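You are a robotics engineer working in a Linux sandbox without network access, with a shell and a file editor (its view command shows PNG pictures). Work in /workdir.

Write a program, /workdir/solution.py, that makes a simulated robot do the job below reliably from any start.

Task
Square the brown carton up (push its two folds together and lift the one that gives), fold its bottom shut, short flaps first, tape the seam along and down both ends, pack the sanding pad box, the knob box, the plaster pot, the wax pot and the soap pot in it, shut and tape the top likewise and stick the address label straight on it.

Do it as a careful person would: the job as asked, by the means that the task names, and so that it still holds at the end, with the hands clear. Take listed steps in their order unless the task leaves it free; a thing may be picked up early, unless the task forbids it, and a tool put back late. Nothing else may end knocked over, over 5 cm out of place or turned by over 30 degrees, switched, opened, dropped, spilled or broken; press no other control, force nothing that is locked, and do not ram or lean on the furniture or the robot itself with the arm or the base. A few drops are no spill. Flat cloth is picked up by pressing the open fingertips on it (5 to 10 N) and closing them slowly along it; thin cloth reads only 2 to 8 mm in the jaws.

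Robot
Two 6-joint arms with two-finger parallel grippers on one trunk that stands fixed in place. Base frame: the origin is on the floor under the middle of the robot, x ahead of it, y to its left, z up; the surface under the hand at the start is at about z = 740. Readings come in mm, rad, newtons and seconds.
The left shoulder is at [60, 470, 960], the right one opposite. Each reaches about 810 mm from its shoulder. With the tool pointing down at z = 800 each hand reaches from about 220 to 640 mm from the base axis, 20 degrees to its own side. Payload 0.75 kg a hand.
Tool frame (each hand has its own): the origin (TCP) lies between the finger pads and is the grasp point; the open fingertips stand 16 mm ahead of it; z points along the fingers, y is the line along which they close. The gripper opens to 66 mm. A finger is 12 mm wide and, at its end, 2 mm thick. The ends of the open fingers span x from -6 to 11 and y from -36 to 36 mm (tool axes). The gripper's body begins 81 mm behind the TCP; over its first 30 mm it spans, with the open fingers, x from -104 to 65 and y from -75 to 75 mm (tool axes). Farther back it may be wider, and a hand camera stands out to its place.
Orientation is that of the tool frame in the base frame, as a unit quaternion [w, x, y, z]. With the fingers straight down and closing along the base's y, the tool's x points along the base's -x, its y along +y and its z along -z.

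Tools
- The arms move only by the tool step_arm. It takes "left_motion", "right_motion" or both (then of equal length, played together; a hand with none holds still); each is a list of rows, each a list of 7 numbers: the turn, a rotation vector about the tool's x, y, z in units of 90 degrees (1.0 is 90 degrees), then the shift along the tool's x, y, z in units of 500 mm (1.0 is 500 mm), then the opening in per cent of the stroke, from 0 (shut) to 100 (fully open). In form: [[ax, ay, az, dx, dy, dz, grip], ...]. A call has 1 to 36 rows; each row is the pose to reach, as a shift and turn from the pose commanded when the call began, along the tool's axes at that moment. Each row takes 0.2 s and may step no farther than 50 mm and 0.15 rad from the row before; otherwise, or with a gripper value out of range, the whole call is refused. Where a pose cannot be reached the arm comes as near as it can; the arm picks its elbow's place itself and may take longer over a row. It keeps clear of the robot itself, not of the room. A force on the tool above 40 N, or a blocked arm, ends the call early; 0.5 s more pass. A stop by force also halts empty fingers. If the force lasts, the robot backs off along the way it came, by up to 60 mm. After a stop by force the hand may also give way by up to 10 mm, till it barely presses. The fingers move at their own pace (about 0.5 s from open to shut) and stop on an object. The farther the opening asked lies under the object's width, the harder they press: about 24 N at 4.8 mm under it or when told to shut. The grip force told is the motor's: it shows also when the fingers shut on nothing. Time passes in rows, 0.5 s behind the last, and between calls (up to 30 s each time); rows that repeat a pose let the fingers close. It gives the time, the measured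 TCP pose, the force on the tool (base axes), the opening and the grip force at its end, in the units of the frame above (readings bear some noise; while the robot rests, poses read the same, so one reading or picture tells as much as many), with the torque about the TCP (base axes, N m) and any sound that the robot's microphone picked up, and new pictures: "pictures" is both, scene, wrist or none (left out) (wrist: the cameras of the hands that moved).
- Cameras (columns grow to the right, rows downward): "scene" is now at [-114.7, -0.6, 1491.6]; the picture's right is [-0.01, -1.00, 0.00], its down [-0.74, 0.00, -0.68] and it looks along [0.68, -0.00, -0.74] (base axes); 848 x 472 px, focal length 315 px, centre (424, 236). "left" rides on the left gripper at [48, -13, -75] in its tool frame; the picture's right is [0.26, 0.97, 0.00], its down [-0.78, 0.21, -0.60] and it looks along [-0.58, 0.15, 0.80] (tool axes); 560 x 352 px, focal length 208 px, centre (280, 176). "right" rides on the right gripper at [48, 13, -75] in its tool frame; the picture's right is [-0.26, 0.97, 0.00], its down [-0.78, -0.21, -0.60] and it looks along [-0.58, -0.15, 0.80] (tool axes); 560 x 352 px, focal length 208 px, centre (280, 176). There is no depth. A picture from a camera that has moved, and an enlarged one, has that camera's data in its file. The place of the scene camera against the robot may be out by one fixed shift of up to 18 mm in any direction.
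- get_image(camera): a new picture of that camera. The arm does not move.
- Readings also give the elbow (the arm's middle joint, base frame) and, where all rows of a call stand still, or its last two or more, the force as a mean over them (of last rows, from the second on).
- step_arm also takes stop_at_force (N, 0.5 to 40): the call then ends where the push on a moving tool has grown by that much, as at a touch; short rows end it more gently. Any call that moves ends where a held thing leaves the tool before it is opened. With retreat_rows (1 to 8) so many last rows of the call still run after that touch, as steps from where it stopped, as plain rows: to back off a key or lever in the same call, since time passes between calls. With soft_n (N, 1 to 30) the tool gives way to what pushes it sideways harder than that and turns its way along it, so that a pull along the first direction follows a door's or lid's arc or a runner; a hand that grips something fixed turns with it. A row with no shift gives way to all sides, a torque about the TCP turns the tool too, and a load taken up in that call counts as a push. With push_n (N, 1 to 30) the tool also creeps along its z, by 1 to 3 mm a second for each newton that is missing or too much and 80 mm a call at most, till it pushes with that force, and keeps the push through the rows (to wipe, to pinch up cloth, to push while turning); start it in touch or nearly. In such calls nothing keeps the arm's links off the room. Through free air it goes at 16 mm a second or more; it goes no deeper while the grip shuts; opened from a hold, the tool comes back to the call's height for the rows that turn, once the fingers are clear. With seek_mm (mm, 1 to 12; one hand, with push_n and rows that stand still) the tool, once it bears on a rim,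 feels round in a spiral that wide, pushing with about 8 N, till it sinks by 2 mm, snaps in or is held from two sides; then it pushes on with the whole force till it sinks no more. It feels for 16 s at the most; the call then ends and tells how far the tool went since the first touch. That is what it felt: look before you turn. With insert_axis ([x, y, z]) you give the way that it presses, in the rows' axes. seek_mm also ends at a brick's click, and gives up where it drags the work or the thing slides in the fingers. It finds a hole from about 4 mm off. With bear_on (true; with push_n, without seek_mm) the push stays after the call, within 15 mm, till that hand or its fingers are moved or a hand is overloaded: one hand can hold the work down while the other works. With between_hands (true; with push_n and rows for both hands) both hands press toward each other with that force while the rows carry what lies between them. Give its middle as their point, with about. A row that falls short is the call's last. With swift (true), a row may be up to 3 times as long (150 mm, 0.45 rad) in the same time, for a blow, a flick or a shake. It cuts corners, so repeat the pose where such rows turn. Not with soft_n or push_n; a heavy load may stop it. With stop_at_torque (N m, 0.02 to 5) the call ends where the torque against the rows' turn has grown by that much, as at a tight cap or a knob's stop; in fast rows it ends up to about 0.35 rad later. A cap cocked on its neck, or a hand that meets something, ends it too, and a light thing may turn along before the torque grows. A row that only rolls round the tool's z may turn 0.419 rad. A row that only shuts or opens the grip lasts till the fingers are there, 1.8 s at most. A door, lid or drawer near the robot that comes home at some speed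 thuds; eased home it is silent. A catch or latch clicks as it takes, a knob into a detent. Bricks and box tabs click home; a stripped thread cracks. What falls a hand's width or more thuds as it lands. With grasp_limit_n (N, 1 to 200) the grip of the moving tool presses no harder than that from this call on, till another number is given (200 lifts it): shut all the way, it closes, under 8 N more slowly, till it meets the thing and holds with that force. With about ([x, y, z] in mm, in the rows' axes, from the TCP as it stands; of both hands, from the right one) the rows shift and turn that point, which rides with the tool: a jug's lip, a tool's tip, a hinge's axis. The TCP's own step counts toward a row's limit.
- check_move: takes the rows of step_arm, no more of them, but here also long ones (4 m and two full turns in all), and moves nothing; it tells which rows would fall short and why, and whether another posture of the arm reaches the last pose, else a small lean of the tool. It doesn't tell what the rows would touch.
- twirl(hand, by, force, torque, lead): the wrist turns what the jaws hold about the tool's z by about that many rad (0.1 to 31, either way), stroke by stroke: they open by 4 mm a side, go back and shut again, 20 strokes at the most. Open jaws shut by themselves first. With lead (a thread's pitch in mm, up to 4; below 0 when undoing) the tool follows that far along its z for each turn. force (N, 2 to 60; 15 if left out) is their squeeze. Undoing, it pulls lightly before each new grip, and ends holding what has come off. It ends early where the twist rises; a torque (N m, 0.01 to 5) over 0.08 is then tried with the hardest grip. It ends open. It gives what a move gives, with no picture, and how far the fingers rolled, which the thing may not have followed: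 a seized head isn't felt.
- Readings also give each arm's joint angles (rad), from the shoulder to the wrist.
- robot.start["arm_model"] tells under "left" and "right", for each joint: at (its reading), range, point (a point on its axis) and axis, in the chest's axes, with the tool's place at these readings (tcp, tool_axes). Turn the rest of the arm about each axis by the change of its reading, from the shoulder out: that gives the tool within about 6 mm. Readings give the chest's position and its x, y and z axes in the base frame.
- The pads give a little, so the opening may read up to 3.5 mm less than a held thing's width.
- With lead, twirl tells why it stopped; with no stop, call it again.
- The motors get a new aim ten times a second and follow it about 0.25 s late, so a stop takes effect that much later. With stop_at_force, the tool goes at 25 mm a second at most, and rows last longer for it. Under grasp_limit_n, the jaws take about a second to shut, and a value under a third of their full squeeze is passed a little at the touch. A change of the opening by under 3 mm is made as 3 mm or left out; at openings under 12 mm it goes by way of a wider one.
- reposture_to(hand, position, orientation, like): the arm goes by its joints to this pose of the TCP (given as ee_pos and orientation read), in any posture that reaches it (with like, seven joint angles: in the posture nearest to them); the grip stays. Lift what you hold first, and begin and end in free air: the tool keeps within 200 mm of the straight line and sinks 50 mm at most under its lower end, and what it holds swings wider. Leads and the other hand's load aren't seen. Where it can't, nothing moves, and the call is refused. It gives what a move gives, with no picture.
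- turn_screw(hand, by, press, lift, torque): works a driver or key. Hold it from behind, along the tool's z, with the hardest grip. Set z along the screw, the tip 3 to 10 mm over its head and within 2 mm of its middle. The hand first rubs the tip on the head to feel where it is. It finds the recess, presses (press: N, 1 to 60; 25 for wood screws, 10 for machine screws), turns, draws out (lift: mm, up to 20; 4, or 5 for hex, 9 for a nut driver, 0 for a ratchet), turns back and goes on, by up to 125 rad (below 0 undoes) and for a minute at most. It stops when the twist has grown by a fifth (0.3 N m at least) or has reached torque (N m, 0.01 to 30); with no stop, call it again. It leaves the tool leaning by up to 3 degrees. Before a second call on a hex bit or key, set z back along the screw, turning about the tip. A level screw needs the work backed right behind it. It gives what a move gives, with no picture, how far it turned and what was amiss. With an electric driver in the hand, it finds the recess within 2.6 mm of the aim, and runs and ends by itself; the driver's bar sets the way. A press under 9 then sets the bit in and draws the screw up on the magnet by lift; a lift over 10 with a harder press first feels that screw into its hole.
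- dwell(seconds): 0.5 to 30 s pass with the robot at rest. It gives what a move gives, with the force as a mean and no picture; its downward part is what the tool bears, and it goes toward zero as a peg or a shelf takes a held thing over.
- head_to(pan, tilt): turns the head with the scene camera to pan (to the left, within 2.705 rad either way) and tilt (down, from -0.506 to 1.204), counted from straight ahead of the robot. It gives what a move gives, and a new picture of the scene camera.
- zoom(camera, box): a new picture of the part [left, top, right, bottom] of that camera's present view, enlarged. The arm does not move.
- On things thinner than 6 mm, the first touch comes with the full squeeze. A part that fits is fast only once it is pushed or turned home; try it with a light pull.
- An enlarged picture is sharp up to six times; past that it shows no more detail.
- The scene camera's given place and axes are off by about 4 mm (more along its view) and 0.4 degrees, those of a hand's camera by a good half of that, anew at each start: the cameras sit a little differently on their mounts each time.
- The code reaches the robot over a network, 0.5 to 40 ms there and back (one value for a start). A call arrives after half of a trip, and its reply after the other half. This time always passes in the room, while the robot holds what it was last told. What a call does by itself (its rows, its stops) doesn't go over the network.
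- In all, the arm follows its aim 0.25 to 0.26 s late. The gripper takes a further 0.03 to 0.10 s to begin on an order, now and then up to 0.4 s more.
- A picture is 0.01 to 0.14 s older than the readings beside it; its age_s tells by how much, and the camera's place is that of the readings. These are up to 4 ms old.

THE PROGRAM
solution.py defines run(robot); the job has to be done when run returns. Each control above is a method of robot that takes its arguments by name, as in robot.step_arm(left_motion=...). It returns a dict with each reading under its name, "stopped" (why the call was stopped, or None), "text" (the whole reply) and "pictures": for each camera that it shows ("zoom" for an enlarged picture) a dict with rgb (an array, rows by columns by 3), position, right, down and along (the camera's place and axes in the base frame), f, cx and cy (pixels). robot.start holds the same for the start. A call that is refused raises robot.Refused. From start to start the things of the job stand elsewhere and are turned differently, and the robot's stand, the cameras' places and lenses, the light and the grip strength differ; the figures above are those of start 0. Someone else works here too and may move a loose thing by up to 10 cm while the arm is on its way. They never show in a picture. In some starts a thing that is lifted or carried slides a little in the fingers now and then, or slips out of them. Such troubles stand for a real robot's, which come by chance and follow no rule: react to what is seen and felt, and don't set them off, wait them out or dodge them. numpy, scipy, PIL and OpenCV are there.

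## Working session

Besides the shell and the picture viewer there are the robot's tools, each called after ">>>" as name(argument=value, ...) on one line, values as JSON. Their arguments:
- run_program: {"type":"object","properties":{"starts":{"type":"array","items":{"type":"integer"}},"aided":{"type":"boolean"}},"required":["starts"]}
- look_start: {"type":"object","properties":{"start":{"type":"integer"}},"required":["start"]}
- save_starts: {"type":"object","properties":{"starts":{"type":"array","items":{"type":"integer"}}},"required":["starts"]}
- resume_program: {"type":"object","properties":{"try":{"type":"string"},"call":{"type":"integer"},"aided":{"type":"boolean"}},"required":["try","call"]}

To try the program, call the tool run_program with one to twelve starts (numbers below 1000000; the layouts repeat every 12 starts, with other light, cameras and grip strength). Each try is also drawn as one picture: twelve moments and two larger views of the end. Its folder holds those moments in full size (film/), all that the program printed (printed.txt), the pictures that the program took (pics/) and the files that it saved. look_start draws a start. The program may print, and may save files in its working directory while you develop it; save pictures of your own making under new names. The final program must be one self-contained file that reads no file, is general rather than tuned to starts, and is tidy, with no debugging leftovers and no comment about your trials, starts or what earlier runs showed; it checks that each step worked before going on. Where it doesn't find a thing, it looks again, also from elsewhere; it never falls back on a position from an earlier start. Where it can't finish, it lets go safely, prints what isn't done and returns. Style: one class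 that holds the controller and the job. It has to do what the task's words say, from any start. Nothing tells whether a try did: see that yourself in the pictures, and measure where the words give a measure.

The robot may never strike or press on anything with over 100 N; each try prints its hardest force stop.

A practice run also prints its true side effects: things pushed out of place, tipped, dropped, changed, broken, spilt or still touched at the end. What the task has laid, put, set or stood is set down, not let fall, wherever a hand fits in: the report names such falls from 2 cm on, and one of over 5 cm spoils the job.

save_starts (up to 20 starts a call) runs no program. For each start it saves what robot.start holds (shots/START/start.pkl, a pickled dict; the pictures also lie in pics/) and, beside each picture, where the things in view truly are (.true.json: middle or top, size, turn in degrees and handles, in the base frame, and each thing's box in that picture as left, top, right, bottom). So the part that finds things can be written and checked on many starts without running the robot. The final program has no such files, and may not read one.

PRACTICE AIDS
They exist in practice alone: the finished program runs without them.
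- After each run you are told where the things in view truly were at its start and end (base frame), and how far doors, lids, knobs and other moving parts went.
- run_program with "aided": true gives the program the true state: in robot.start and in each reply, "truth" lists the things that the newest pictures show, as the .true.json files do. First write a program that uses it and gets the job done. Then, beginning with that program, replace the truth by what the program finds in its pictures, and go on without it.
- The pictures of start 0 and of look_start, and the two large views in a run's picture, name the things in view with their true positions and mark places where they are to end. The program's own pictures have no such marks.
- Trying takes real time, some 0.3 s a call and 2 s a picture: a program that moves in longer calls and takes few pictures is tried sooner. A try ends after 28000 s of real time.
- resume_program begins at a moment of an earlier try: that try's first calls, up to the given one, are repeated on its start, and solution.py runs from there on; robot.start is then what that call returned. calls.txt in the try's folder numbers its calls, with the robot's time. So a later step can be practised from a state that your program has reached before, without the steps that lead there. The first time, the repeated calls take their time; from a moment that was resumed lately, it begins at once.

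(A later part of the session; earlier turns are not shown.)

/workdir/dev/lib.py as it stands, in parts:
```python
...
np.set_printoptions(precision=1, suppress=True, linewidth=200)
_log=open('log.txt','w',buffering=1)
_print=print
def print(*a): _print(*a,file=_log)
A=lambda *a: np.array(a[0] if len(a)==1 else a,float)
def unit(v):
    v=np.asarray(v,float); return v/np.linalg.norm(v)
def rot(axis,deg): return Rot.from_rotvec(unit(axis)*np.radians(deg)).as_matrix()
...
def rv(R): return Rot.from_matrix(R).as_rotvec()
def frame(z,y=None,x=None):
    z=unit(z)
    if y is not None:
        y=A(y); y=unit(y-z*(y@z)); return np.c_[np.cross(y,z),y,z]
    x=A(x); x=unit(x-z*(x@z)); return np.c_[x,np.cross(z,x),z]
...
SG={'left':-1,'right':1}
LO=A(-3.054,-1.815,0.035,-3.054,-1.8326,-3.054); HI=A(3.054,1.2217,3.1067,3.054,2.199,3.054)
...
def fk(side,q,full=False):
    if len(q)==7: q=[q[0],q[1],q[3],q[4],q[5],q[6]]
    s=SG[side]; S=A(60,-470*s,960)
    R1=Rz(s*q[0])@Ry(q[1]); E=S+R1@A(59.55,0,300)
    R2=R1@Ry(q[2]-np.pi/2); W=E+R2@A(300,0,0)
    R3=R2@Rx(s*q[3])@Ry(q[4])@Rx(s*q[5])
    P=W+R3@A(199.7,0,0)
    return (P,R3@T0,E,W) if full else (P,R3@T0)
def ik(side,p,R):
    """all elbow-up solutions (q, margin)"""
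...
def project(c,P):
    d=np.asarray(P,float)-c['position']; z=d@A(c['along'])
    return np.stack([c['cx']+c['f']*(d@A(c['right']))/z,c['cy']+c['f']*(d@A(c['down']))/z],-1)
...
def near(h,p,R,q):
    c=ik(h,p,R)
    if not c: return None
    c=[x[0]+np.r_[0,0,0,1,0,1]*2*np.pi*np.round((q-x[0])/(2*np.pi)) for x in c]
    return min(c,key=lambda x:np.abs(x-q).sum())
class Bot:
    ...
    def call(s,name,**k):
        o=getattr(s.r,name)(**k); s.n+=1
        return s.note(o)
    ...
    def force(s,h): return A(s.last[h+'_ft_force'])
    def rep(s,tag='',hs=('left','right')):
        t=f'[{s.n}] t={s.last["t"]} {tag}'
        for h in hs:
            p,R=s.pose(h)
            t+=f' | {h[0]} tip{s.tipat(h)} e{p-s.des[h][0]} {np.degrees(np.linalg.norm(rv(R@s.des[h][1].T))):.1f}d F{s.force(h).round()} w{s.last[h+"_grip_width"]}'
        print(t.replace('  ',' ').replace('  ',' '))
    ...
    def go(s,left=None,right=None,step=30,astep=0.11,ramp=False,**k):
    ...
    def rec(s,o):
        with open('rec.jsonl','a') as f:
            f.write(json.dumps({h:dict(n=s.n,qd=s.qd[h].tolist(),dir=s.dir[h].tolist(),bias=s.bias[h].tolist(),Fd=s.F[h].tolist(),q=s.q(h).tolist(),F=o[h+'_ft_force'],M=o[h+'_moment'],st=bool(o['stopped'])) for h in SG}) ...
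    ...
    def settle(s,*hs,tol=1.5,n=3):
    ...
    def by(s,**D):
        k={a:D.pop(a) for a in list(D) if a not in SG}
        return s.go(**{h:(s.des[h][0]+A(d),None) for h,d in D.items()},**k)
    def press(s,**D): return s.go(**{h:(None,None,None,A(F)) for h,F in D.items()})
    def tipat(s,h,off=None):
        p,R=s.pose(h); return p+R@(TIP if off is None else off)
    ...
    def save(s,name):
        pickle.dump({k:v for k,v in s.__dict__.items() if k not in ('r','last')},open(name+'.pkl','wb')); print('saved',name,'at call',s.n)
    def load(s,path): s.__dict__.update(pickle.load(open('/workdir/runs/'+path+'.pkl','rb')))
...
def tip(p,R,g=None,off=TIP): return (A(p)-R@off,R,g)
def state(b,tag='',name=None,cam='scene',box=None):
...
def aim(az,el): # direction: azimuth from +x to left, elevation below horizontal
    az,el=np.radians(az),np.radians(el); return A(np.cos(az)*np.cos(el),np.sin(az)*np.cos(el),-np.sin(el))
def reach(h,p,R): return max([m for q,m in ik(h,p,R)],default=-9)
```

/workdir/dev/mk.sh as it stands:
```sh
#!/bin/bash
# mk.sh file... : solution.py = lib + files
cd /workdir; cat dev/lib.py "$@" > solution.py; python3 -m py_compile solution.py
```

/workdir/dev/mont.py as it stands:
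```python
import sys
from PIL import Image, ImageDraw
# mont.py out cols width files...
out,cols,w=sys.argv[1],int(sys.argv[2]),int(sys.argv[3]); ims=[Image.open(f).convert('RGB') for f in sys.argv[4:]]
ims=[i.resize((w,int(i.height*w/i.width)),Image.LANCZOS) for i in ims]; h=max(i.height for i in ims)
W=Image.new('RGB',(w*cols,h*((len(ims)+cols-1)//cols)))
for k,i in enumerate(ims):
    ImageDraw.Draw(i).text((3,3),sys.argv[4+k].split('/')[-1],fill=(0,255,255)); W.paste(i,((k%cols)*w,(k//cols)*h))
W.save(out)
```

View /workdir/tmp/a.png

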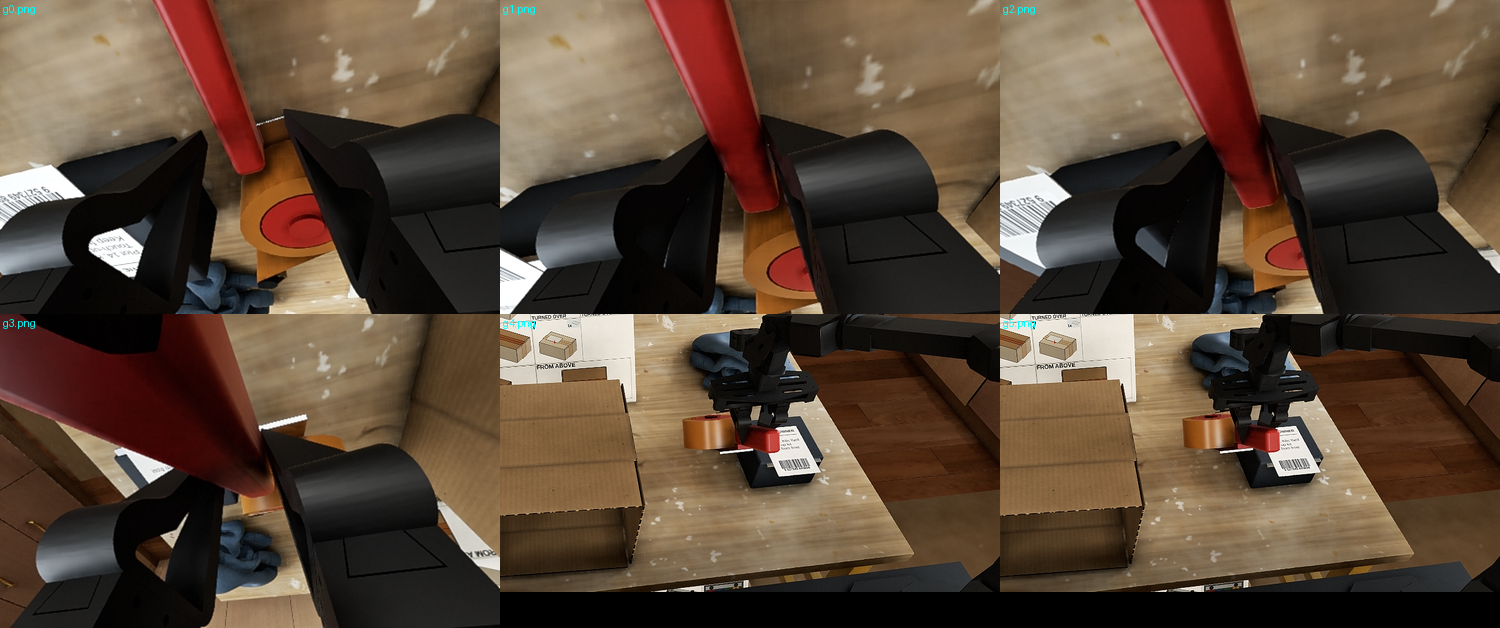

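```bash
cd /workdir
cat > dev/st.py <<'EOF'
def hz(az): return aim(az,0)
def box_hands(c,az,rho,gap=0,beta=35,h0=20):
    """both hands on the end walls of a carton with middle c, left end at azimuth az, rolled by rho"""
    e=hz(az); Q=rot(e,rho); out={}
    for h,s in (('left',1),('right',-1)):
        z=-s*e*np.cos(np.radians(beta))-Z*np.sin(np.radians(beta))
        R=Q@frame(z,x=-Z)
        out[h]=tip(A(c)+Q@(s*e*(123.5+gap)+Z*h0),R,100,A(-4,0,16))+(-s*e,)
    return out
def roll_path(c0,az0,c1,az1,n=9):
    P=[(A(c0),az0,-45)]; top=740+180
    for f in np.linspace(0,1,n):
        c=A(c0)+f*(A(c1)-A(c0)); c[2]=top; P.append((c,az0+f*(az1-az0),-45+90*f))
    return P+[(A(c1),az1,45)]
EOF
cat > dev/t.py <<'EOF'
exec(open('/workdir/dev/lib.py').read().replace("open('log.txt'","open('/workdir/tmp/log.txt'")); print=_print
exec(open('/workdir/dev/st.py').read())
for c1,az in (([400,-20,877],90),([400,-20,877],120),([400,-20,877],135),([420,0,877],120)):
    print(c1,az)
    for h in SG:
        print(' ',h,[round(reach(h,*box_hands(*p)[h][:2]),2) for p in roll_path([420,-10,828],90,c1,az,5)], [ (max(ik(h,*box_hands(*p)[h][:2]),key=lambda x:x[1])[0]*57.3).round().astype(int).tolist() for p in roll_path([420,-10,828],90,c1,az,5)[::6] if ik(h,*box_hands(*p)[h][:2])])
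EOF
python3 dev/t.py
```

```text
[400, -20, 877] 90
  left [0.75, 0.89, 1.01, 0.92, 0.78, 0.62, 0.54] [[34, 27, 128, -39, -45, -34], [23, 39, 87, 69, 79, -74]]
  right [0.76, 0.84, 1.0, 0.95, 0.81, 0.66, 0.57] [[31, 26, 131, -42, -47, -34], [19, 37, 91, 66, 81, -78]]
[400, -20, 877] 120
  left [0.75, 0.89, 0.94, 0.99, 0.99, 0.93, 0.88] [[34, 27, 128, -39, -45, -34], [33, 20, 126, 106, 50, -93]]
  right [0.76, 0.84, 0.96, 0.74, 0.43, -9, -9] [[31, 26, 131, -42, -47, -34]]
[400, -20, 877] 135
  left [0.75, 0.89, 0.9, 0.91, 0.87, 0.77, 0.75] [[34, 27, 128, -39, -45, -34], [46, 15, 135, -37, -40, 70]]
  right [0.76, 0.84, 0.91, 0.62, -9, -9, -9] [[31, 26, 131, -42, -47, -34]]
[420, 0, 877] 120
  left [0.75, 0.89, 0.95, 1.0, 1.01, 0.96, 0.87] [[34, 27, 128, -39, -45, -34], [28, 20, 124, 101, 52, -91]]
  right [0.76, 0.84, 0.94, 0.7, 0.33, -9, -9] [[31, 26, 131, -42, -47, -34]]
```

```bash
cd /workdir && cat >> dev/lib.py <<'EOF'

def dense(poses,step=20,astep=.1):
    out=[poses[0][:2]]
    for w in poses[1:]:
        p0,R0=out[-1]; d=rv(R0.T@w[1]); m=max(1,int(np.ceil(np.linalg.norm(w[0]-p0)/step)),int(np.ceil(np.linalg.norm(d)/astep)))
        out+=[(p0+(w[0]-p0)*j/m,R0@Rot.from_rotvec(d*j/m).as_matrix()) for j in range(1,m+1)]
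    return out
def follow(h,poses):
    """[(score, q0, q1, jump)] for each wrist branch along the path"""
    D=dense(poses); out=[]
    for q0,_ in ik(h,*D[0]):
        q=q0; m=9; jump=0
        for p,R in D:
            q1=near(h,p,R,q)
            if q1 is None: m=-9; break
            jump=max(jump,np.abs(q1-q).max()); q=q1; m=min(m,(q-LO).min(),(HI-q).min())
        out.append((round(float(m),2),q0,q,round(float(jump),2)))
    return out
def fmt(F): return ' '.join(f"[{m} {(q0*57.3).round().astype(int).tolist()}->{(q1*57.3).round().astype(int).tolist()} j{j}]" for m,q0,q1,j in F).replace(', ',',')
def qpath(h,q0,q1,g=None):
    m=max(1,int(np.ceil(np.abs(q1-q0).max()/0.07)))
    return [(*fk(h,q0+(q1-q0)*j/m),g) for j in range(1,m+1)]
EOF
cat > dev/t.py <<'EOF'
exec(open('/workdir/dev/lib.py').read().replace("open('log.txt'","open('/workdir/tmp/log.txt'")); print=_print
exec(open('/workdir/dev/st.py').read())
for beta in (25,35,45):
  for h in SG:
    P=[box_hands(*p,beta=beta)[h] for p in roll_path([400,-10,828],90,[400,-10,877],90,9)]
    print(beta,h,fmt(follow(h,P)))
for h,s in (('left',1),('right',-1)):
    P=[tip([400,s*y,z],frame(aim(-90*s,el),x=-Z)) for y,z,el in ((150,990,45),(120,990,45),(80,975,55),(60,930,60),(70,885,70))]
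    print(h,fmt(follow(h,P)))
EOF
python3 dev/t.py
```

```text
25 left [-1.85 [31,31,129,133,58,147]->[21,38,97,79,76,276] j0.17] [0.48 [31,31,129,-47,-58,-33]->[21,38,97,-101,-76,96] j0.17]
25 right [-1.83 [28,30,131,130,60,147]->[19,37,98,78,78,274] j0.17] [0.46 [28,30,131,-50,-60,-33]->[19,37,98,-102,-78,94] j0.17]
35 left [-2.01 [36,26,132,145,47,143]->[22,39,88,68,79,285] j0.25] [0.41 [36,26,132,-35,-47,-37]->[22,39,88,-112,-79,105] j0.25]
35 right [-1.98 [33,25,134,142,49,143]->[20,38,90,67,80,283] j0.24] [0.39 [33,25,134,-38,-49,-37]->[20,38,90,-113,-80,103] j0.24]
45 left [-2.15 [42,22,132,161,35,135]->[24,41,79,58,84,293] j0.47] [0.31 [42,22,132,-19,-35,-45]->[24,41,79,-122,-84,113] j0.47]
45 right [-2.11 [39,20,135,158,37,136]->[21,40,81,58,85,291] j0.43] [0.29 [39,20,135,-22,-37,-44]->[21,40,81,-122,-85,111] j0.43]
left [0.73 [26,8,103,49,57,-87]->[44,28,83,17,56,-54] j0.1] [0.21 [26,8,103,-131,-57,93]->[44,28,83,-163,-56,126] j0.1]
right [0.73 [26,8,103,49,57,-87]->[44,28,83,17,56,-54] j0.1] [0.21 [26,8,103,-131,-57,93]->[44,28,83,-163,-56,126] j0.1]
```

View /workdir/runs/019_start6/film.png

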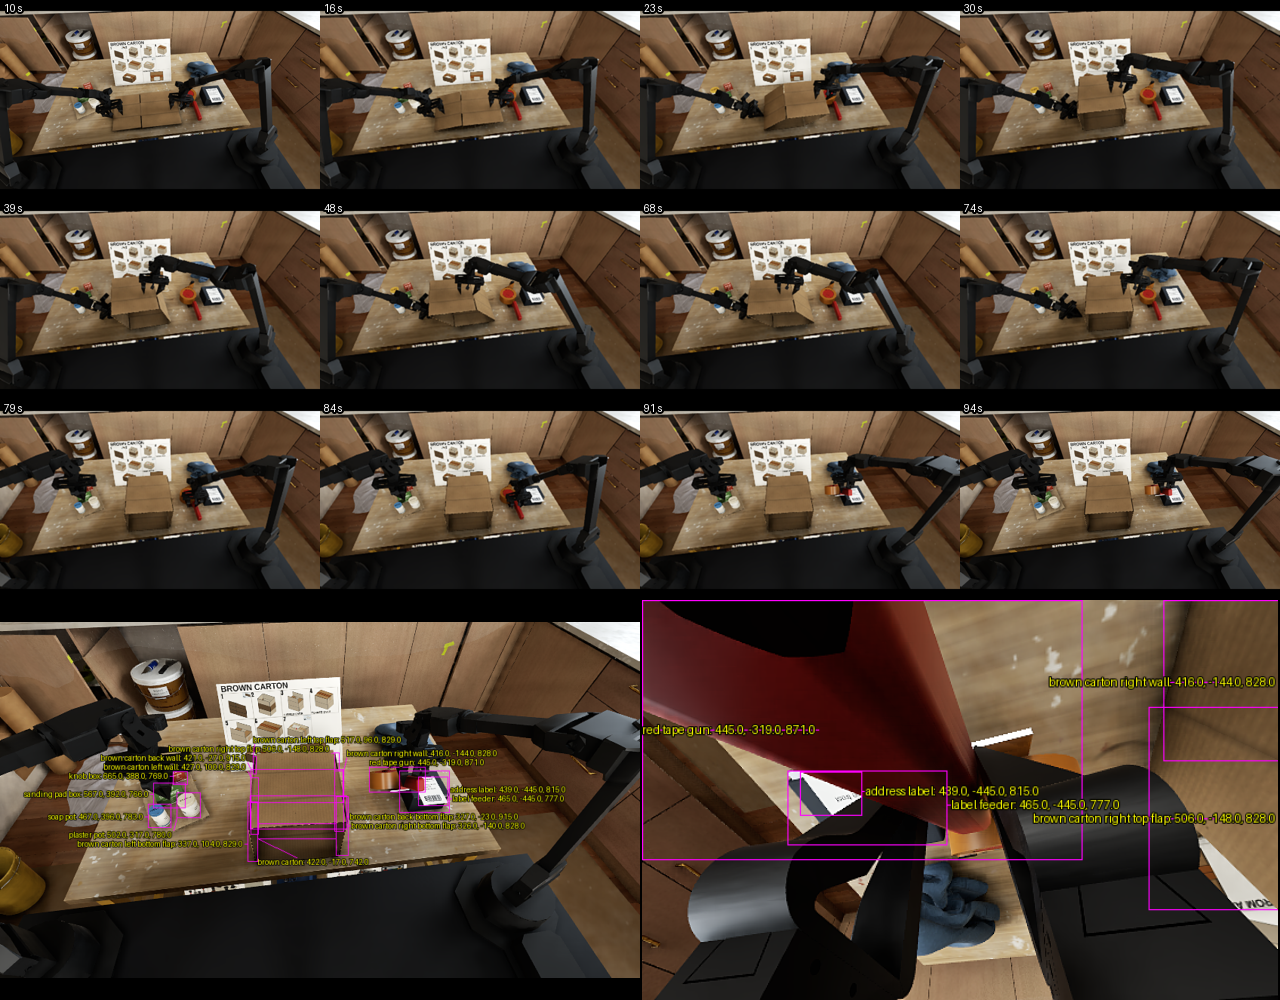

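```bash
cd /workdir && cat >> dev/st.py <<'EOF'
BOX=[270,130,530,330]
def enter(b,P,g=None,pick=None):
    """joint move of each hand to the start of its path, in the branch that suits the path"""
    W={}
    for h,path in P.items():
        F=follow(h,path); ok=[f for f in F if f[0]>.08 and f[3]<.6]
        assert ok,(h,fmt(F))
        f=min(ok,key=lambda f:np.abs(f[1]-b.qd[h]).max()) if pick is None else F[pick]
        W[h]=qpath(h,b.qd[h],f[1],g)
    return b.go(**W,step=36,astep=.12)
def tpose(b):
    """middle and azimuth of left end, from truth"""
    t=b.truth; l,r=t.get('brown carton left wall'),t.get('brown carton right wall')
    if l and r:
        l,r=A(l['centre']),A(r['centre']); return (l+r)/2,np.degrees(np.arctan2(*(l-r)[1::-1]))
def look(b,tag,name=None):
    state(b,tag,name,box=BOX); p=tpose(b)
    if p: print('       mid',p[0],round(p[1],1))
    return p
def roll(b,c0,az0,c1,az1,P=5):
    path=roll_path(c0,az0,c1,az1)
    def H(c,az,rho,gap,F,dz=0):
        d=box_hands(A(c)+Z*dz,az,rho,gap); return {h:(*w[:3],w[3]*F) for h,w in d.items()}
    S=[H(*path[0],30,0,110),H(*path[0],14,0),H(*path[0],0,0),H(*path[0],0,P)]+[H(*p,0,P) for p in path[1:]]
    enter(b,{h:[s[h] for s in S] for h in SG},100)
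    b.go(**S[1]); b.settle('left','right'); b.rep('beside')
    b.go(**S[2],step=4); b.go(**S[3]); b.rep('held'); look(b,'held','r0')
    b.go(**{h:[s[h] for s in S[4:9]] for h in SG},step=15,astep=.08); b.rep('mid'); look(b,'mid','r1')
    b.go(**{h:[s[h] for s in S[9:-1]] for h in SG},step=15,astep=.08); b.rep('over')
    b.go(**S[-1],step=6); b.rep('down'); look(b,'down','r2')
    b.go(**H(*path[-1],0,0)); b.go(**H(*path[-1],25,0),step=8); b.go(**H(*path[-1],60,0,60))
    return look(b,'rolled','r3')
EOF
cat > dev/e1.py <<'EOF'
def run(robot):
    b=Bot(robot); b.load('015_start6/s0'); x=402; zl=741.5; zr=740.3
    def L(y,z,lean=15,g=100): return tip([x,y,z],frame(aim(-90,90-lean),y=Y),g,A(2,.33*g,16))
    RR=frame(aim(90,75),y=Y); OR=A(2,-33,16)
    Rr=lambda y,z: tip([x,y,z],RR,100,OR)
    def rp(t): 
        print(f'[{b.n}]',t,'L',b.tipat('left',A(2,b.last['left_grip_width']/2,16)),b.force('left').round(),'R',b.tipat('right',OR),b.force('right').round())
    b.go(left=L(199,zl+3.5),right=Rr(-210,zr+8.5),step=3); rp('in')
    b.press(left=[0,-4,0],right=[0,4,0]); b.press(left=[0,-10,0],right=[0,10,0]); rp('10')
    def W(th,P,lean,g=100):
        t=np.radians(th); c,s=np.cos(t),np.sin(t)
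        yh=max(-215+62*c/s if 170*s>62 else -215+170*c,-115); yh=min(yh,-42)
        d=unit([0,240+170*c,-170*s])
        return dict(left=(*L(yh+240+2*s,zl+4-min(th/3,5),lean,g),-P*Y),right=(*Rr(yh-170*c,zr+3+170*s),P*d))
    for th,P,lean,g in ((7,10,15,100),(12,10,22,100),(20,8,30,100),(28,6,38,100),(35,4,43,100),(35,4,43,0),(50,2,43,0),(70,1,43,0),(90,0,43,0),(100,0,43,0)):
        b.go(**W(th,P,lean,g),step=4 if g==0 and th==35 else 8,ramp=True); rp(th)
    look(b,'100','v0')
    b.press(right=[0,0,-4]); w=W(110,0,43,0); b.go(right=(*w['right'][:3],-4*Z),left=(b.des['left'][0]+A(0,25,8),None),step=6); rp(110); look(b,'110')
    b.by(left=[0,30,120]); b.by(left=[0,60,60]); rp('away'); look(b,'away')
    b.go(right=[(*W(t,0,43,0)['right'][:3],-4*Z) for t in (120,130,136)],step=8); rp(136); look(b,'136','v1')
    b.save('s0')
    for i in range(2): b.call('dwell',seconds=20)
    b.go(right=[(*W(t,0,43,0)['right'][:2],100,0*Z) for t in (125,110,95,80)],step=10); b.by(right=[0,-30,40]); c,az=look(b,'rel','v2')
    b.by(right=[0,-60,40]); b.save('s1')
    c,az=roll(b,c,az,[400,-10,877],90); b.save('s2')
EOF
dev/mk.sh dev/st.py dev/e1.py
```

```text
(no output)
```

>>> resume_program(try="015_start6", call=8, aided=true)

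```text
start 6: the program ran to its end; ended at 110 s after 44 calls; force stops 0; side effects: none; picture: runs/020_start6/film.png
truly, at the start (base frame, mm): brown carton middle [435.0, 80.0, 742.0], turned -90.0 degrees; sanding pad box middle [567.0, 392.0, 766.0], turned 114.0 degrees; brown carton inside top [390.0, 80.0, 828.0], turned -90.0 degrees; knob box middle [665.0, 388.0, 769.0], turned 114.0 degrees; plaster pot middle [502.0, 317.0, 780.0], turned 114.0 degrees; wax pot middle [630.0, 466.0, 769.0], turned 114.0 degrees; soap pot middle [467.0, 396.0, 783.0], turned 114.0 degrees; address label middle [439.0, -445.0, 815.0], turned -90.0 degrees; brown carton back bottom flap middle [341.0, -90.0, 752.0], turned to 0.0 degrees (shut 90.0, open 0.0); brown carton back wall middle [435.0, -90.0, 752.0], turned to 178.0 degrees (shut 90.0, open 0.0); brown carton front bottom flap middle [341.0, 80.0, 742.0], turned to 0.0 degrees (shut 90.0, open 0.0); brown carton left bottom flap middle [345.0, 115.0, 749.0], turned to 0.0 degrees (shut 90.0, open 0.0); brown carton back top flap middle [529.0, -90.0, 752.0], turned to 0.0 degrees (shut 90.0, open 0.0); brown carton left wall middle [435.0, 115.0, 749.0], turned to 2.0 degrees (shut 90.0, open 0.0); brown carton front top flap middle [529.0, 80.0, 742.0], turned to 0.0 degrees (shut 90.0, open 0.0); brown carton left top flap middle [525.0, 115.0, 749.0], turned to 0.0 degrees (shut 90.0, open 0.0)
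truly, at the end (base frame, mm): brown carton middle [410.0, 135.0, 742.0], turned -87.0 degrees; sanding pad box middle [567.0, 392.0, 766.0], turned 114.0 degrees; knob box middle [665.0, 388.0, 769.0], turned 114.0 degrees; plaster pot middle [502.0, 317.0, 780.0], turned 114.0 degrees; wax pot middle [630.0, 466.0, 769.0], turned 114.0 degrees; soap pot middle [467.0, 396.0, 783.0], turned 114.0 degrees; address label middle [439.0, -445.0, 815.0], turned -90.0 degrees; brown carton left wall middle [407.0, 199.0, 808.0], turned to 47.8 degrees (shut 90.0, open 0.0); brown carton left bottom flap middle [317.0, 194.0, 808.0], turned to 0.8 degrees (shut 90.0, open 0.0); brown carton left top flap middle [497.0, 203.0, 808.0], turned to 0.9 degrees (shut 90.0, open 0.0); brown carton back wall middle [416.0, 21.0, 871.0], turned to 132.2 degrees (shut 90.0, open 0.0); brown carton back bottom flap middle [322.0, 16.0, 871.0], turned to 0.2 degrees (shut 90.0, open 0.0); brown carton back top flap middle [510.0, 26.0, 871.0], turned to 0.2 degrees (shut 90.0, open 0.0); red tape gun middle [454.0, -300.0, 769.0], turned 0.0 degrees; brown carton right wall middle [419.0, -43.0, 805.0], turned to 47.8 degrees (shut 90.0, open 0.0); brown carton front bottom flap middle [316.0, 130.0, 742.0], turned to 1.0 degrees (shut 90.0, open 0.0)
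truly, parts that move: brown carton back bottom flap turns from 90 (shut) to 0 (open) degrees: 0 at the start, 0 to 0.2 on the way, 0.2 at the end; brown carton back wall turns from 90 (shut) to 0 (open) degrees: 178 at the start, 45 to 178 on the way, 132.2 at the end; brown carton front bottom flap turns from 90 (shut) to 0 (open) degrees: 0 at the start, 0 to 1 on the way, 1 at the end; brown carton left bottom flap turns from 90 (shut) to 0 (open) degrees: 0 at the start, -0.1 to 1.1 on the way, 0.8 at the end; brown carton back top flap turns from 90 (shut) to 0 (open) degrees: 0 at the start, 0 to 0.2 on the way, 0.2 at the end; brown carton left wall turns from 90 (shut) to 0 (open) degrees: 2 at the start, 2 to 135 on the way, 47.8 at the end; brown carton front top flap turns from 90 (shut) to 0 (open) degrees: 0 at the start, 0 to 0.2 on the way, 0.2 at the end; brown carton left top flap turns from 90 (shut) to 0 (open) degrees: 0 at the start, -0.1 to 0.9 on the way, 0.9 at the end
```

```bash
cd /workdir && cat runs/020_start6/log.txt; cd runs/020_start6; python3 ../../dev/mont.py ../../tmp/a.png 4 400 $(ls v0.png v1.png v2.png r?.png)
```

```text
[9] in L [403.5 202.9 745.9] [-6.  4.  1.] R [ 402.7 -211.1  748.9] [-4. -4.  2.]
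[11] 10 L [401.3 201.5 745.8] [-4. 18.  3.] R [ 401.8 -210.7  748.7] [ -1. -16.   2.]
[12] 7 L [401.8 198.8 745.2] [-6. 20.  6.] R [ 395.3 -212.7  760.5] [ 4. -9. -4.]
[13] 12 L [403.1 192.1 744.9] [ 5. 13.  4.] R [ 396.7 -215.9  774.6] [ -0. -14.  -3.]
[14] 20 L [405.  185.3 746.5] [3. 9. 3.] R [ 398.6 -214.5  798.7] [ -0. -11.  -2.]
[15] 28 L [412.3 146.  747.7] [-6. 13. 11.] R [ 397.8 -244.1  821.6] [ 4. -2. -2.]
[16] 35 L [412.7 129.2 748.8] [-4. 10.  9.] R [ 398.3 -251.1  840.6] [ 0. -4. -4.]
[17] 35 L [409.6 120.7 753.1] [ 0.  5. 12.] R [ 403.2 -257.9  842.9] [-1. -6. -1.]
[18] 50 L [409.6 121.5 753.1] [ 0.  3. 12.] R [ 403.  -229.3  873.6] [ 0. -3. -2.]
[19] 70 L [407.9 126.3 746.8] [-1. -1.  5.] R [ 402.8 -176.9  902.3] [-5. -6. -0.]
[20] 90 L [408.  126.3 746.8] [1. 0. 6.] R [ 403.5 -118.9  914.1] [-6. -7.  1.]
[21] 100 L [408.3 127.1 746.8] [-2.  1.  5.] R [408.9 -97.2 908.8] [ -5. -10.   0.]
     100 carton [441.0, -22.0, 745.0] yaw -88.0 tilt 2 in [397.0, -26.0, 832.0] -88.0 bbf:0 btf:0 bw:73 lbf:0 ltf:0 lw:107 rbf:0 rw:107
       mid [440.    0.5 829. ] 92.4
[24] 110 L [405.8 155.  748. ] [ 5. -2. -6.] R [406.  -64.8 897.2] [-6. -8.  1.]
     110 carton [440.0, -21.0, 745.0] yaw -88.0 tilt 2 in [396.0, -25.0, 832.0] -88.0 bbf:0 btf:0 bw:62 lbf:0 ltf:0 lw:118 rbf:0 rw:118
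       mid [439.   17.5 823.5] 91.9
[27] away L [405.8 244.  931.3] [ 2. -0. -3.] R [404.9 -62.5 897.2] [-3. -6.  1.]
     away carton [440.0, -20.0, 742.0] yaw -88.0 tilt 0 in [395.0, -21.0, 828.0] -88.0 bbf:0 btf:0 bw:63 lbf:0 lw:117 rbf:0 rtf:0 rw:117
       mid [438.   18.5 819.5] 91.9
[29] 136 L [405.2 244.1 932.2] [ 2. -1. -3.] R [410.1   0.  865.6] [ -8. -12.  10.]
     136 carton [442.0, -2.0, 742.0] yaw -89.0 tilt 0 in [397.0, -2.0, 828.0] -89.0 bbf:0 btf:0 bw:45 fbf:0 lbf:0 lw:135 rbf:0 rw:135
       mid [441.   58.5 803.5] 90.9
saved s0 at call 30
     rel carton [435.0, -9.0, 742.0] yaw -89.0 tilt 0 in [391.0, -10.0, 828.0] -89.0 bbf:0 btf:0 bw:96 lbf:0 ltf:0 lw:84 rbf:0 rw:84
       mid [435.5 -18.  828. ] 91.2
saved s1 at call 36
[40] t=94.7 beside | l tip[422.7 121.7 839.1] e[ 0.7 -1. 0.4] 0.3d F[1. 0. 2.] w65.9 | r tip[ 427.5 -158.1 838.7] e[-0.2 1. 0.1] 0.4d F[ 4. 2. -5.] w65.9
[42] t=96.7 held | l tip[414.6 100.7 837.2] e[-7.4 -7.9 -1.4] 1.2d F[-4. 5. 3.] w65.9 | r tip[ 424.8 -141.7 838. ] e[-2.5 3.4 -0.6] 0.3d F[-4. -4. 2.] w65.9
     held carton [451.0, -7.0, 772.0] yaw -79.0 tilt 15 in [403.0, 7.0, 856.0] -79.0 bbf:0 fbf:0 lbf:0 ltf:0 lw:65 rbf:1 rtf:0 rw:65
       mid [453.5 -22.  857.5] 100.5
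[44] t=101.3 mid | l tip[399.2 98.4 934.4] e[-16.5 -14.5 -0.8] 2.7d F[-5. 3. 0.] w65.9 | r tip[ 407.1 -129.2 937.1] e[-11.6 11.7 2. ] 1.6d F[-6. -2. -0.] w65.9
     mid carton [427.0, 39.0, 742.0] yaw -83.0 tilt 0 in [383.0, 33.0, 828.0] -83.0 bbf:0 btf:0 bw:106 lbf:1 ltf:0 lw:74 rbf:1 rw:74
       mid [430.   15.5 825.5] 97.1
[46] t=104.5 over | l tip[401.4 98.5 944.9] e[ -9. -18.3 13.6] 3.2d F[-3. 0. 5.] w65.6 | r tip[ 401.4 -124.7 937.2] e[-9. 12.2 6.3] 1.7d F[-6. -1. 3.] w65.9
[47] t=106.7 down | l tip[399.7 100.3 893.9] e[-10.5 -16.6 5.8] 2.3d F[ 1. -1. 3.] w65.9 | r tip[ 404.5 -126. 891.1] e[-6. 10.9 3.3] 1.1d F[1. 1. 2.] w65.9
     down carton [411.0, 116.0, 742.0] yaw -83.0 tilt 0 in [367.0, 110.0, 828.0] -83.0 bbf:0 bw:139 fbf:1 lbf:1 ltf:0 lw:41 rbf:1 rtf:0
     rolled carton [410.0, 135.0, 742.0] yaw -87.0 tilt 0 in [366.0, 133.0, 828.0] -87.0 bbf:0 btf:0 bw:132 lbf:1 ltf:1 lw:48 rw:48
       mid [413.   78.  806.5] 92.8
saved s2 at call 52
```

View /workdir/tmp/a.png

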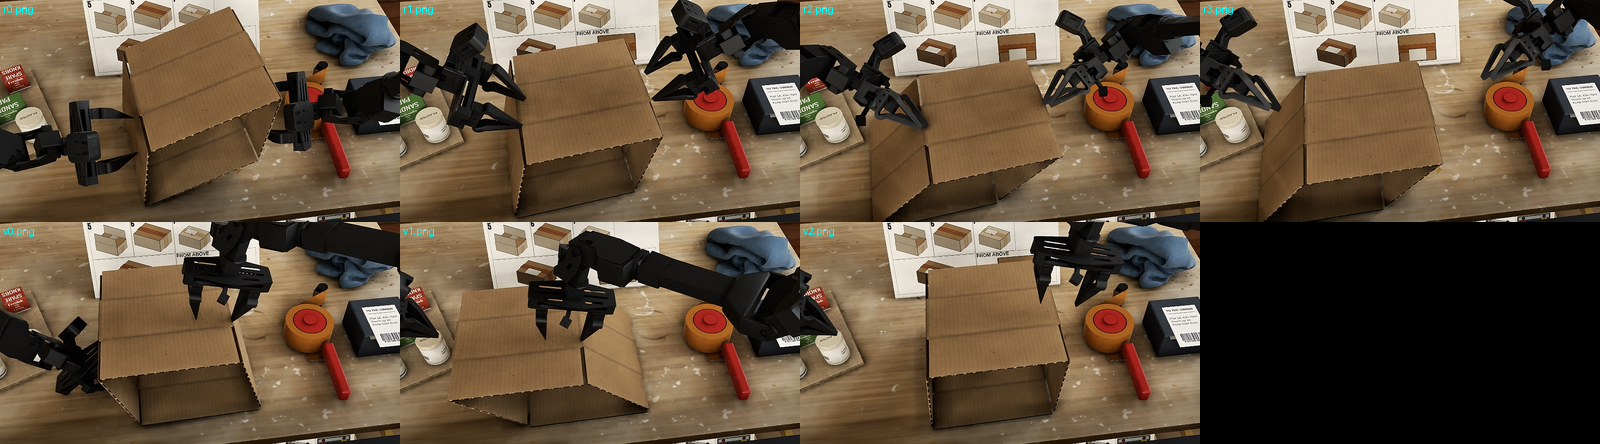

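View /workdir/runs/020_start6/r0.png

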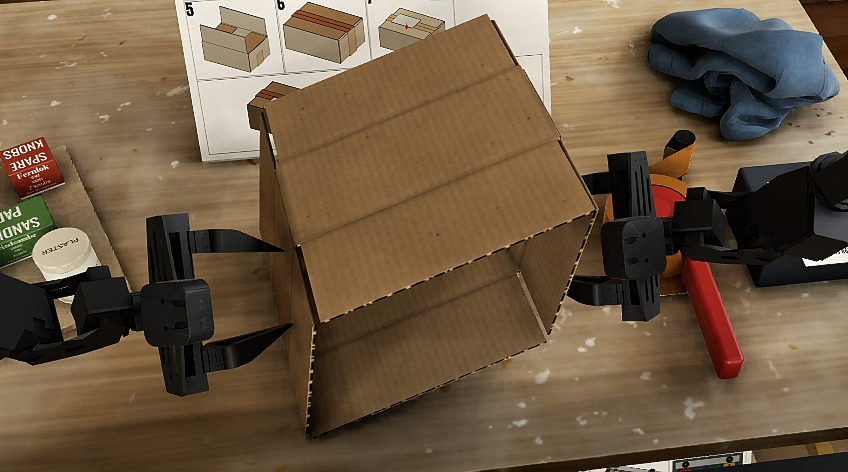

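```bash
cd /workdir && python3 - <<'EOF'
s=open('dev/st.py').read()
a=s.index('def box_hands'); b=s.index('BOX=')
s=s[:a]+'''def box_hands(c,az,rho,gap=0,beta=30,h0=15,rho0=-80):
    """both hands on the end walls of a carton with middle c, left end at azimuth az, rolled by rho from the start"""
    e=hz(az); Q=rot(e,rho); out={}
    for h,s in (('left',1),('right',-1)):
        z=-s*e*np.cos(np.radians(beta))-Z*np.sin(np.radians(beta))
        R=Q@rot(e,rho0)@frame(z,x=-Z)
        out[h]=tip(A(c)+Q@(s*e*(123.5+gap)+Z*h0),R,100,A(-4,0,16))+(-s*e,)
    return out
def roll_path(c0,az0,c1,az1,n=9):
    P=[(A(c0),az0,0)]; top=740+180
    for f in np.linspace(0,1,n):
        c=A(c0)+f*(A(c1)-A(c0)); c[2]=top; P.append((c,az0+f*(az1-az0),90*f))
    return P+[(A(c1),az1,90)]
'''+s[b:]
s=s.replace("P=5):","P=4):").replace("b.rep('held'); look(b,'held','r0')","b.rep('held'); look(b,'held','r0')\n    if b.truth['brown carton left wall']['now']<78: return None,None")
open('dev/st.py','w').write(s)
EOF
cat > dev/t.py <<'EOF'
exec(open('/workdir/dev/lib.py').read().replace("open('log.txt'","open('/workdir/tmp/log.txt'")); print=_print
exec(open('/workdir/dev/st.py').read())
for beta in (20,30):
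  for h in SG:
    P=[box_hands(*p,beta=beta)[h] for p in roll_path([435,-18,828],90,[400,-10,877],90,9)]
    print(beta,h,fmt(follow(h,P)))
EOF
python3 dev/t.py
cat > dev/e1.py <<'EOF'
def run(robot):
    b=Bot(robot); b.load('020_start6/s1')
    c,az=roll(b,A(435.5,-18,828),91.2,[400,-10,876],90); b.save('s2')
EOF
dev/mk.sh dev/st.py dev/e1.py
```

```text
20 left [-1.12 [28,43,118,135,73,113]->[23,32,109,92,63,232] j0.14] [0.47 [28,43,118,-45,-73,-67]->[23,32,109,-88,-63,52] j0.14]
20 right [-1.1 [22,42,121,130,76,112]->[20,32,111,90,65,231] j0.14] [0.49 [22,42,121,-50,-76,-68]->[20,32,111,-90,-65,51] j0.14]
30 left [-1.34 [33,41,123,151,71,107]->[24,29,106,80,57,244] j0.19] [0.51 [33,41,123,-29,-71,-73]->[24,29,106,-100,-57,64] j0.19]
30 right [-1.31 [27,40,127,145,74,106]->[22,28,108,79,59,243] j0.18] [0.53 [27,40,127,-35,-74,-74]->[22,28,108,-101,-59,63] j0.18]
```

>>> resume_program(try="020_start6", call=36, aided=true)

```text
start 6: the program ran to its end; ended at 111 s after 16 calls; force stops 0; side effects: none; picture: runs/021_start6/film.png
truly, at the start (base frame, mm): brown carton middle [435.0, 80.0, 742.0], turned -90.0 degrees; sanding pad box middle [567.0, 392.0, 766.0], turned 114.0 degrees; brown carton inside top [390.0, 80.0, 828.0], turned -90.0 degrees; knob box middle [665.0, 388.0, 769.0], turned 114.0 degrees; plaster pot middle [502.0, 317.0, 780.0], turned 114.0 degrees; wax pot middle [630.0, 466.0, 769.0], turned 114.0 degrees; soap pot middle [467.0, 396.0, 783.0], turned 114.0 degrees; address label middle [439.0, -445.0, 815.0], turned -90.0 degrees; brown carton back bottom flap middle [341.0, -90.0, 752.0], turned to 0.0 degrees (shut 90.0, open 0.0); brown carton back wall middle [435.0, -90.0, 752.0], turned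 to 178.0 degrees (shut 90.0, open 0.0); brown carton front bottom flap middle [341.0, 80.0, 742.0], turned to 0.0 degrees (shut 90.0, open 0.0); brown carton left bottom flap middle [345.0, 115.0, 749.0], turned to 0.0 degrees (shut 90.0, open 0.0); brown carton back top flap middle [529.0, -90.0, 752.0], turned to 0.0 degrees (shut 90.0, open 0.0); brown carton left wall middle [435.0, 115.0, 749.0], turned to 2.0 degrees (shut 90.0, open 0.0); brown carton front top flap middle [529.0, 80.0, 742.0], turned to 0.0 degrees (shut 90.0, open 0.0); brown carton left top flap middle [525.0, 115.0, 749.0], turned to 0.0 degrees (shut 90.0, open 0.0)
truly, at the end (base frame, mm): brown carton middle [402.0, 47.0, 742.0], turned -87.0 degrees; sanding pad box middle [567.0, 392.0, 766.0], turned 114.0 degrees; knob box middle [665.0, 388.0, 769.0], turned 114.0 degrees; plaster pot middle [502.0, 317.0, 780.0], turned 114.0 degrees; wax pot middle [630.0, 466.0, 769.0], turned 114.0 degrees; soap pot middle [467.0, 396.0, 783.0], turned 114.0 degrees; address label middle [439.0, -445.0, 815.0], turned -90.0 degrees; brown carton left wall middle [398.0, 113.0, 810.0], turned to 49.4 degrees (shut 90.0, open 0.0); brown carton right wall middle [412.0, -129.0, 807.0], turned to 49.4 degrees (shut 90.0, open 0.0); brown carton back wall middle [408.0, -63.0, 875.0], turned to 130.6 degrees (shut 90.0, open 0.0); brown carton left bottom flap middle [308.0, 108.0, 810.0], turned to -0.1 degrees (shut 90.0, open 0.0); brown carton left top flap middle [488.0, 119.0, 810.0], turned to -0.1 degrees (shut 90.0, open 0.0); brown carton right bottom flap middle [322.0, -133.0, 808.0], turned to 1.4 degrees (shut 90.0, open 0.0); brown carton right top flap middle [501.0, -124.0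, 807.0], turned to 0.0 degrees (shut 90.0, open 0.0); brown carton back bottom flap middle [314.0, -68.0, 875.0], turned to 0.1 degrees (shut 90.0, open 0.0); brown carton back top flap middle [502.0, -58.0, 875.0], turned to 0.1 degrees (shut 90.0, open 0.0)
truly, parts that move: brown carton back bottom flap turns from 90 (shut) to 0 (open) degrees: 0 at the start, 0 to 0.1 on the way, 0.1 at the end; brown carton back wall turns from 90 (shut) to 0 (open) degrees: 178 at the start, 45 to 178 on the way, 130.6 at the end; brown carton front bottom flap turns from 90 (shut) to 0 (open) degrees: 0 at the start, 0 to 0.6 on the way, 0.6 at the end; brown carton left bottom flap turns from 90 (shut) to 0 (open) degrees: 0 at the start, -0.1 to 0 on the way, -0.1 at the end; brown carton back top flap turns from 90 (shut) to 0 (open) degrees: 0 at the start, 0 to 0.1 on the way, 0.1 at the end; brown carton left wall turns from 90 (shut) to 0 (open) degrees: 2 at the start, 2 to 135 on the way, 49.4 at the end; brown carton front top flap turns from 90 (shut) to 0 (open) degrees: 0 at the start, 0 to 0.2 on the way, 0 at the end; brown carton left top flap turns from 90 (shut) to 0 (open) degrees: 0 at the start, -0.1 to 0 on the way, -0.1 at the end
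```

```bash
cd /workdir && cat runs/021_start6/log.txt; cd runs/021_start6; python3 ../../dev/mont.py ../../tmp/a.png 4 400 $(ls r?.png)
```

```text
[40] t=95.8 beside | l tip[439.2 122.4 842.2] e[ 1.5 -0.2 0.1] 0.4d F[3. 0. 2.] w65.9 | r tip[ 443.4 -157.4 841.1] e[-0.1 1. -1. ] 0.1d F[0. 0. 1.] w65.9
[42] t=97.8 held | l tip[441.3 111.9 841.3] e[ 3.2 3.2 -0.8] 0.8d F[-4. 12. 6.] w65.6 | r tip[ 449.6 -149.2 842.1] e[ 6. -4.6 0. ] 1.2d F[-0. -8. 3.] w65.9
     held carton [440.0, -27.0, 742.0] yaw -88.0 tilt 0 in [395.0, -29.0, 828.0] -88.0 bw:90 lbf:0 ltf:0 lw:90 rbf:0 rtf:0 rw:90
       mid [440. -27. 829.] 91.9
[44] t=102.5 mid | l tip[418.9 102.1 926.7] e[-10.7 -10.3 0.3] 1.9d F[-2. 3. -1.] w65.9 | r tip[ 425.8 -136.1 924.8] e[-6.7 4.3 -1.5] 1.3d F[-3. -2. -4.] w65.9
     mid carton [425.0, 42.0, 758.0] yaw -83.0 tilt 8 in [378.0, 48.0, 844.0] -83.0 bbf:0 bw:119 lbf:0 ltf:0 lw:61 rbf:2 rtf:0 rw:61
       mid [428.   11.5 839.5] 97.2
[46] t=105.8 over | l tip[398.8 103.2 915.9] e[-14.6 -13.3 0.8] 2.7d F[-6. 2. 1.] w65.9 | r tip[ 404.3 -127.8 915.9] e[-9.5 8.8 0.9] 1.2d F[-6. -2. 2.] w65.9
[47] t=108.0 down | l tip[399.6 102.7 872.3] e[-13.9 -13.7 1.1] 2.5d F[ 0. -1. 2.] w65.9 | r tip[ 407.5 -127.1 873.6] e[-6.5 9.4 2.6] 0.9d F[-0. 1. 3.] w65.9
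     down carton [402.0, 47.0, 742.0] yaw -87.0 tilt 0 in [357.0, 45.0, 828.0] -87.0 bbf:0 btf:0 bw:137 fbf:1 lbf:0 ltf:0 lw:43 rbf:1
     rolled carton [402.0, 47.0, 742.0] yaw -87.0 tilt 0 in [357.0, 45.0, 828.0] -87.0 bbf:0 bw:131 lbf:0 ltf:0 lw:49 rbf:1 rtf:0 rw:49
       mid [405.   -8.  808.5] 93.3
saved s2 at call 52
```

View /workdir/tmp/a.png

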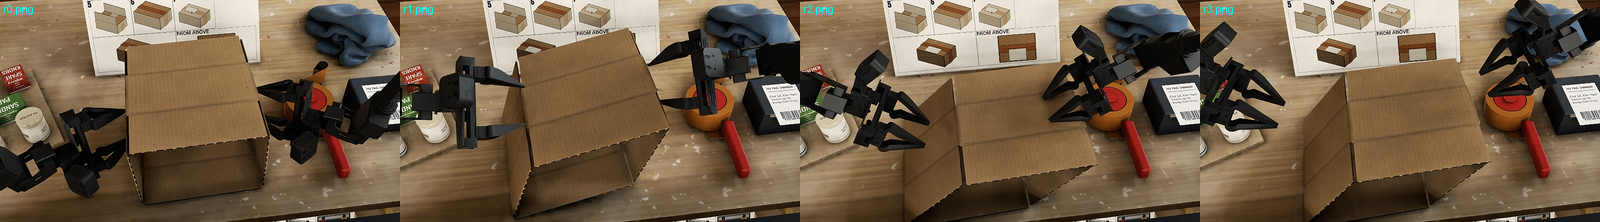

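```bash
cd /workdir/runs/021_start6; python3 ../../dev/mont.py ../../tmp/a.png 2 848 r0.png r1.png
```

```text
(no output)
```

View /workdir/tmp/a.png

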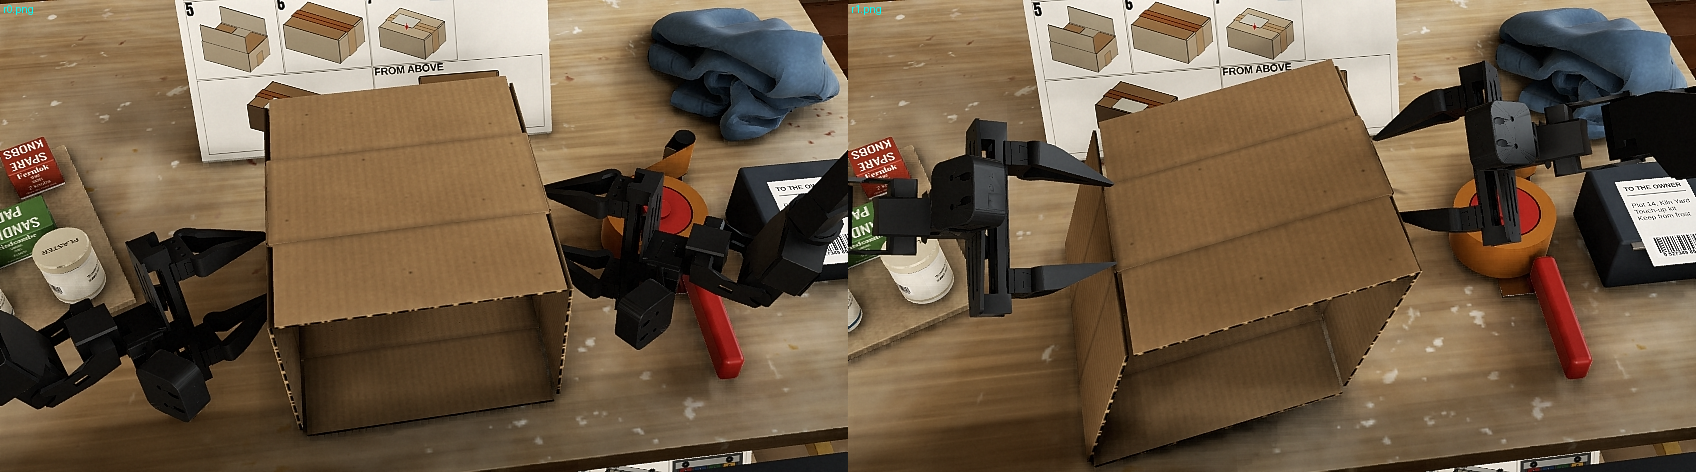

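```bash
cd /workdir/runs/021_start6; cat > ../../dev/t.py <<'EOF'
exec(open('/workdir/dev/lib.py').read().replace("open('log.txt'","open('/workdir/tmp/log.txt'")); print=_print
from scipy.optimize import least_squares
rec=[json.loads(l) for l in open('rec.jsonl')]
r=[x for x in rec if x['left']['n']==42][0]
c=json.load(open('r0.json')); im=cv2.imread('r0.png')
print(c)
e=A(np.cos(np.radians(91.9)),np.sin(np.radians(91.9)),0); w=np.cross(e,Z); m=A(440,-27,828.5)
# back flap outer corners
P=[m+e*a+w*d+Z*88.5 for a,d in ((117.5,-135),(-117.5,-135),(117.5,135),(-117.5,135))]
uv=A([[275,326],[560,290],[271,104],[509,82]])
def f(x):
    cc=dict(c); cc['position']=A(c['position'])+x
    return (project(cc,P)-uv).ravel()
s=least_squares(f,np.zeros(3)); print(s.x,s.fun)
c['position']=A(c['position'])+s.x
for h in SG:
    p,R=fk(h,r[h]['q'])
    for y in (-34,34):
        for x in (-4,8):
            u=project(c,p+R@A(x,y,16)); cv2.circle(im,(int(u[0]),int(u[1])),2,(0,255,0),-1)
    for pt in ((48,0,-75),(-104,0,-100),(0,72,-85),(0,-72,-85),(0,0,-199.7)):
        u=project(c,p+R@A(pt)); cv2.circle(im,(int(u[0]),int(u[1])),3,(0,0,255),-1)
for a in (123.5,-123.5):
    for d in (-50,50):
        u=project(c,[m+e*a+w*d+Z*85,m+e*a+w*d-Z*85]); cv2.line(im,tuple(u[0].astype(int)),tuple(u[1].astype(int)),(255,255,0),1)
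cv2.imwrite('/workdir/tmp/a.png',cv2.resize(im[120:450,40:780],None,fx=2,fy=2))
EOF
python3 ../../dev/t.py
```

```text
{'position': [-117.3, -11.8, 1489.1], 'right': [-0.1307, -0.9914, 0.0], 'down': [-0.7477, 0.0985, -0.6567], 'along': [0.6511, -0.0858, -0.7542], 'f': 898.9, 'cx': 480.6, 'cy': 250.2, 'age_s': 0.023}
[-21.3  -8.8   3.5] [-0.5 -0.4  4.5 -2.3 -0.6  3.  -4.2  0.4]
```

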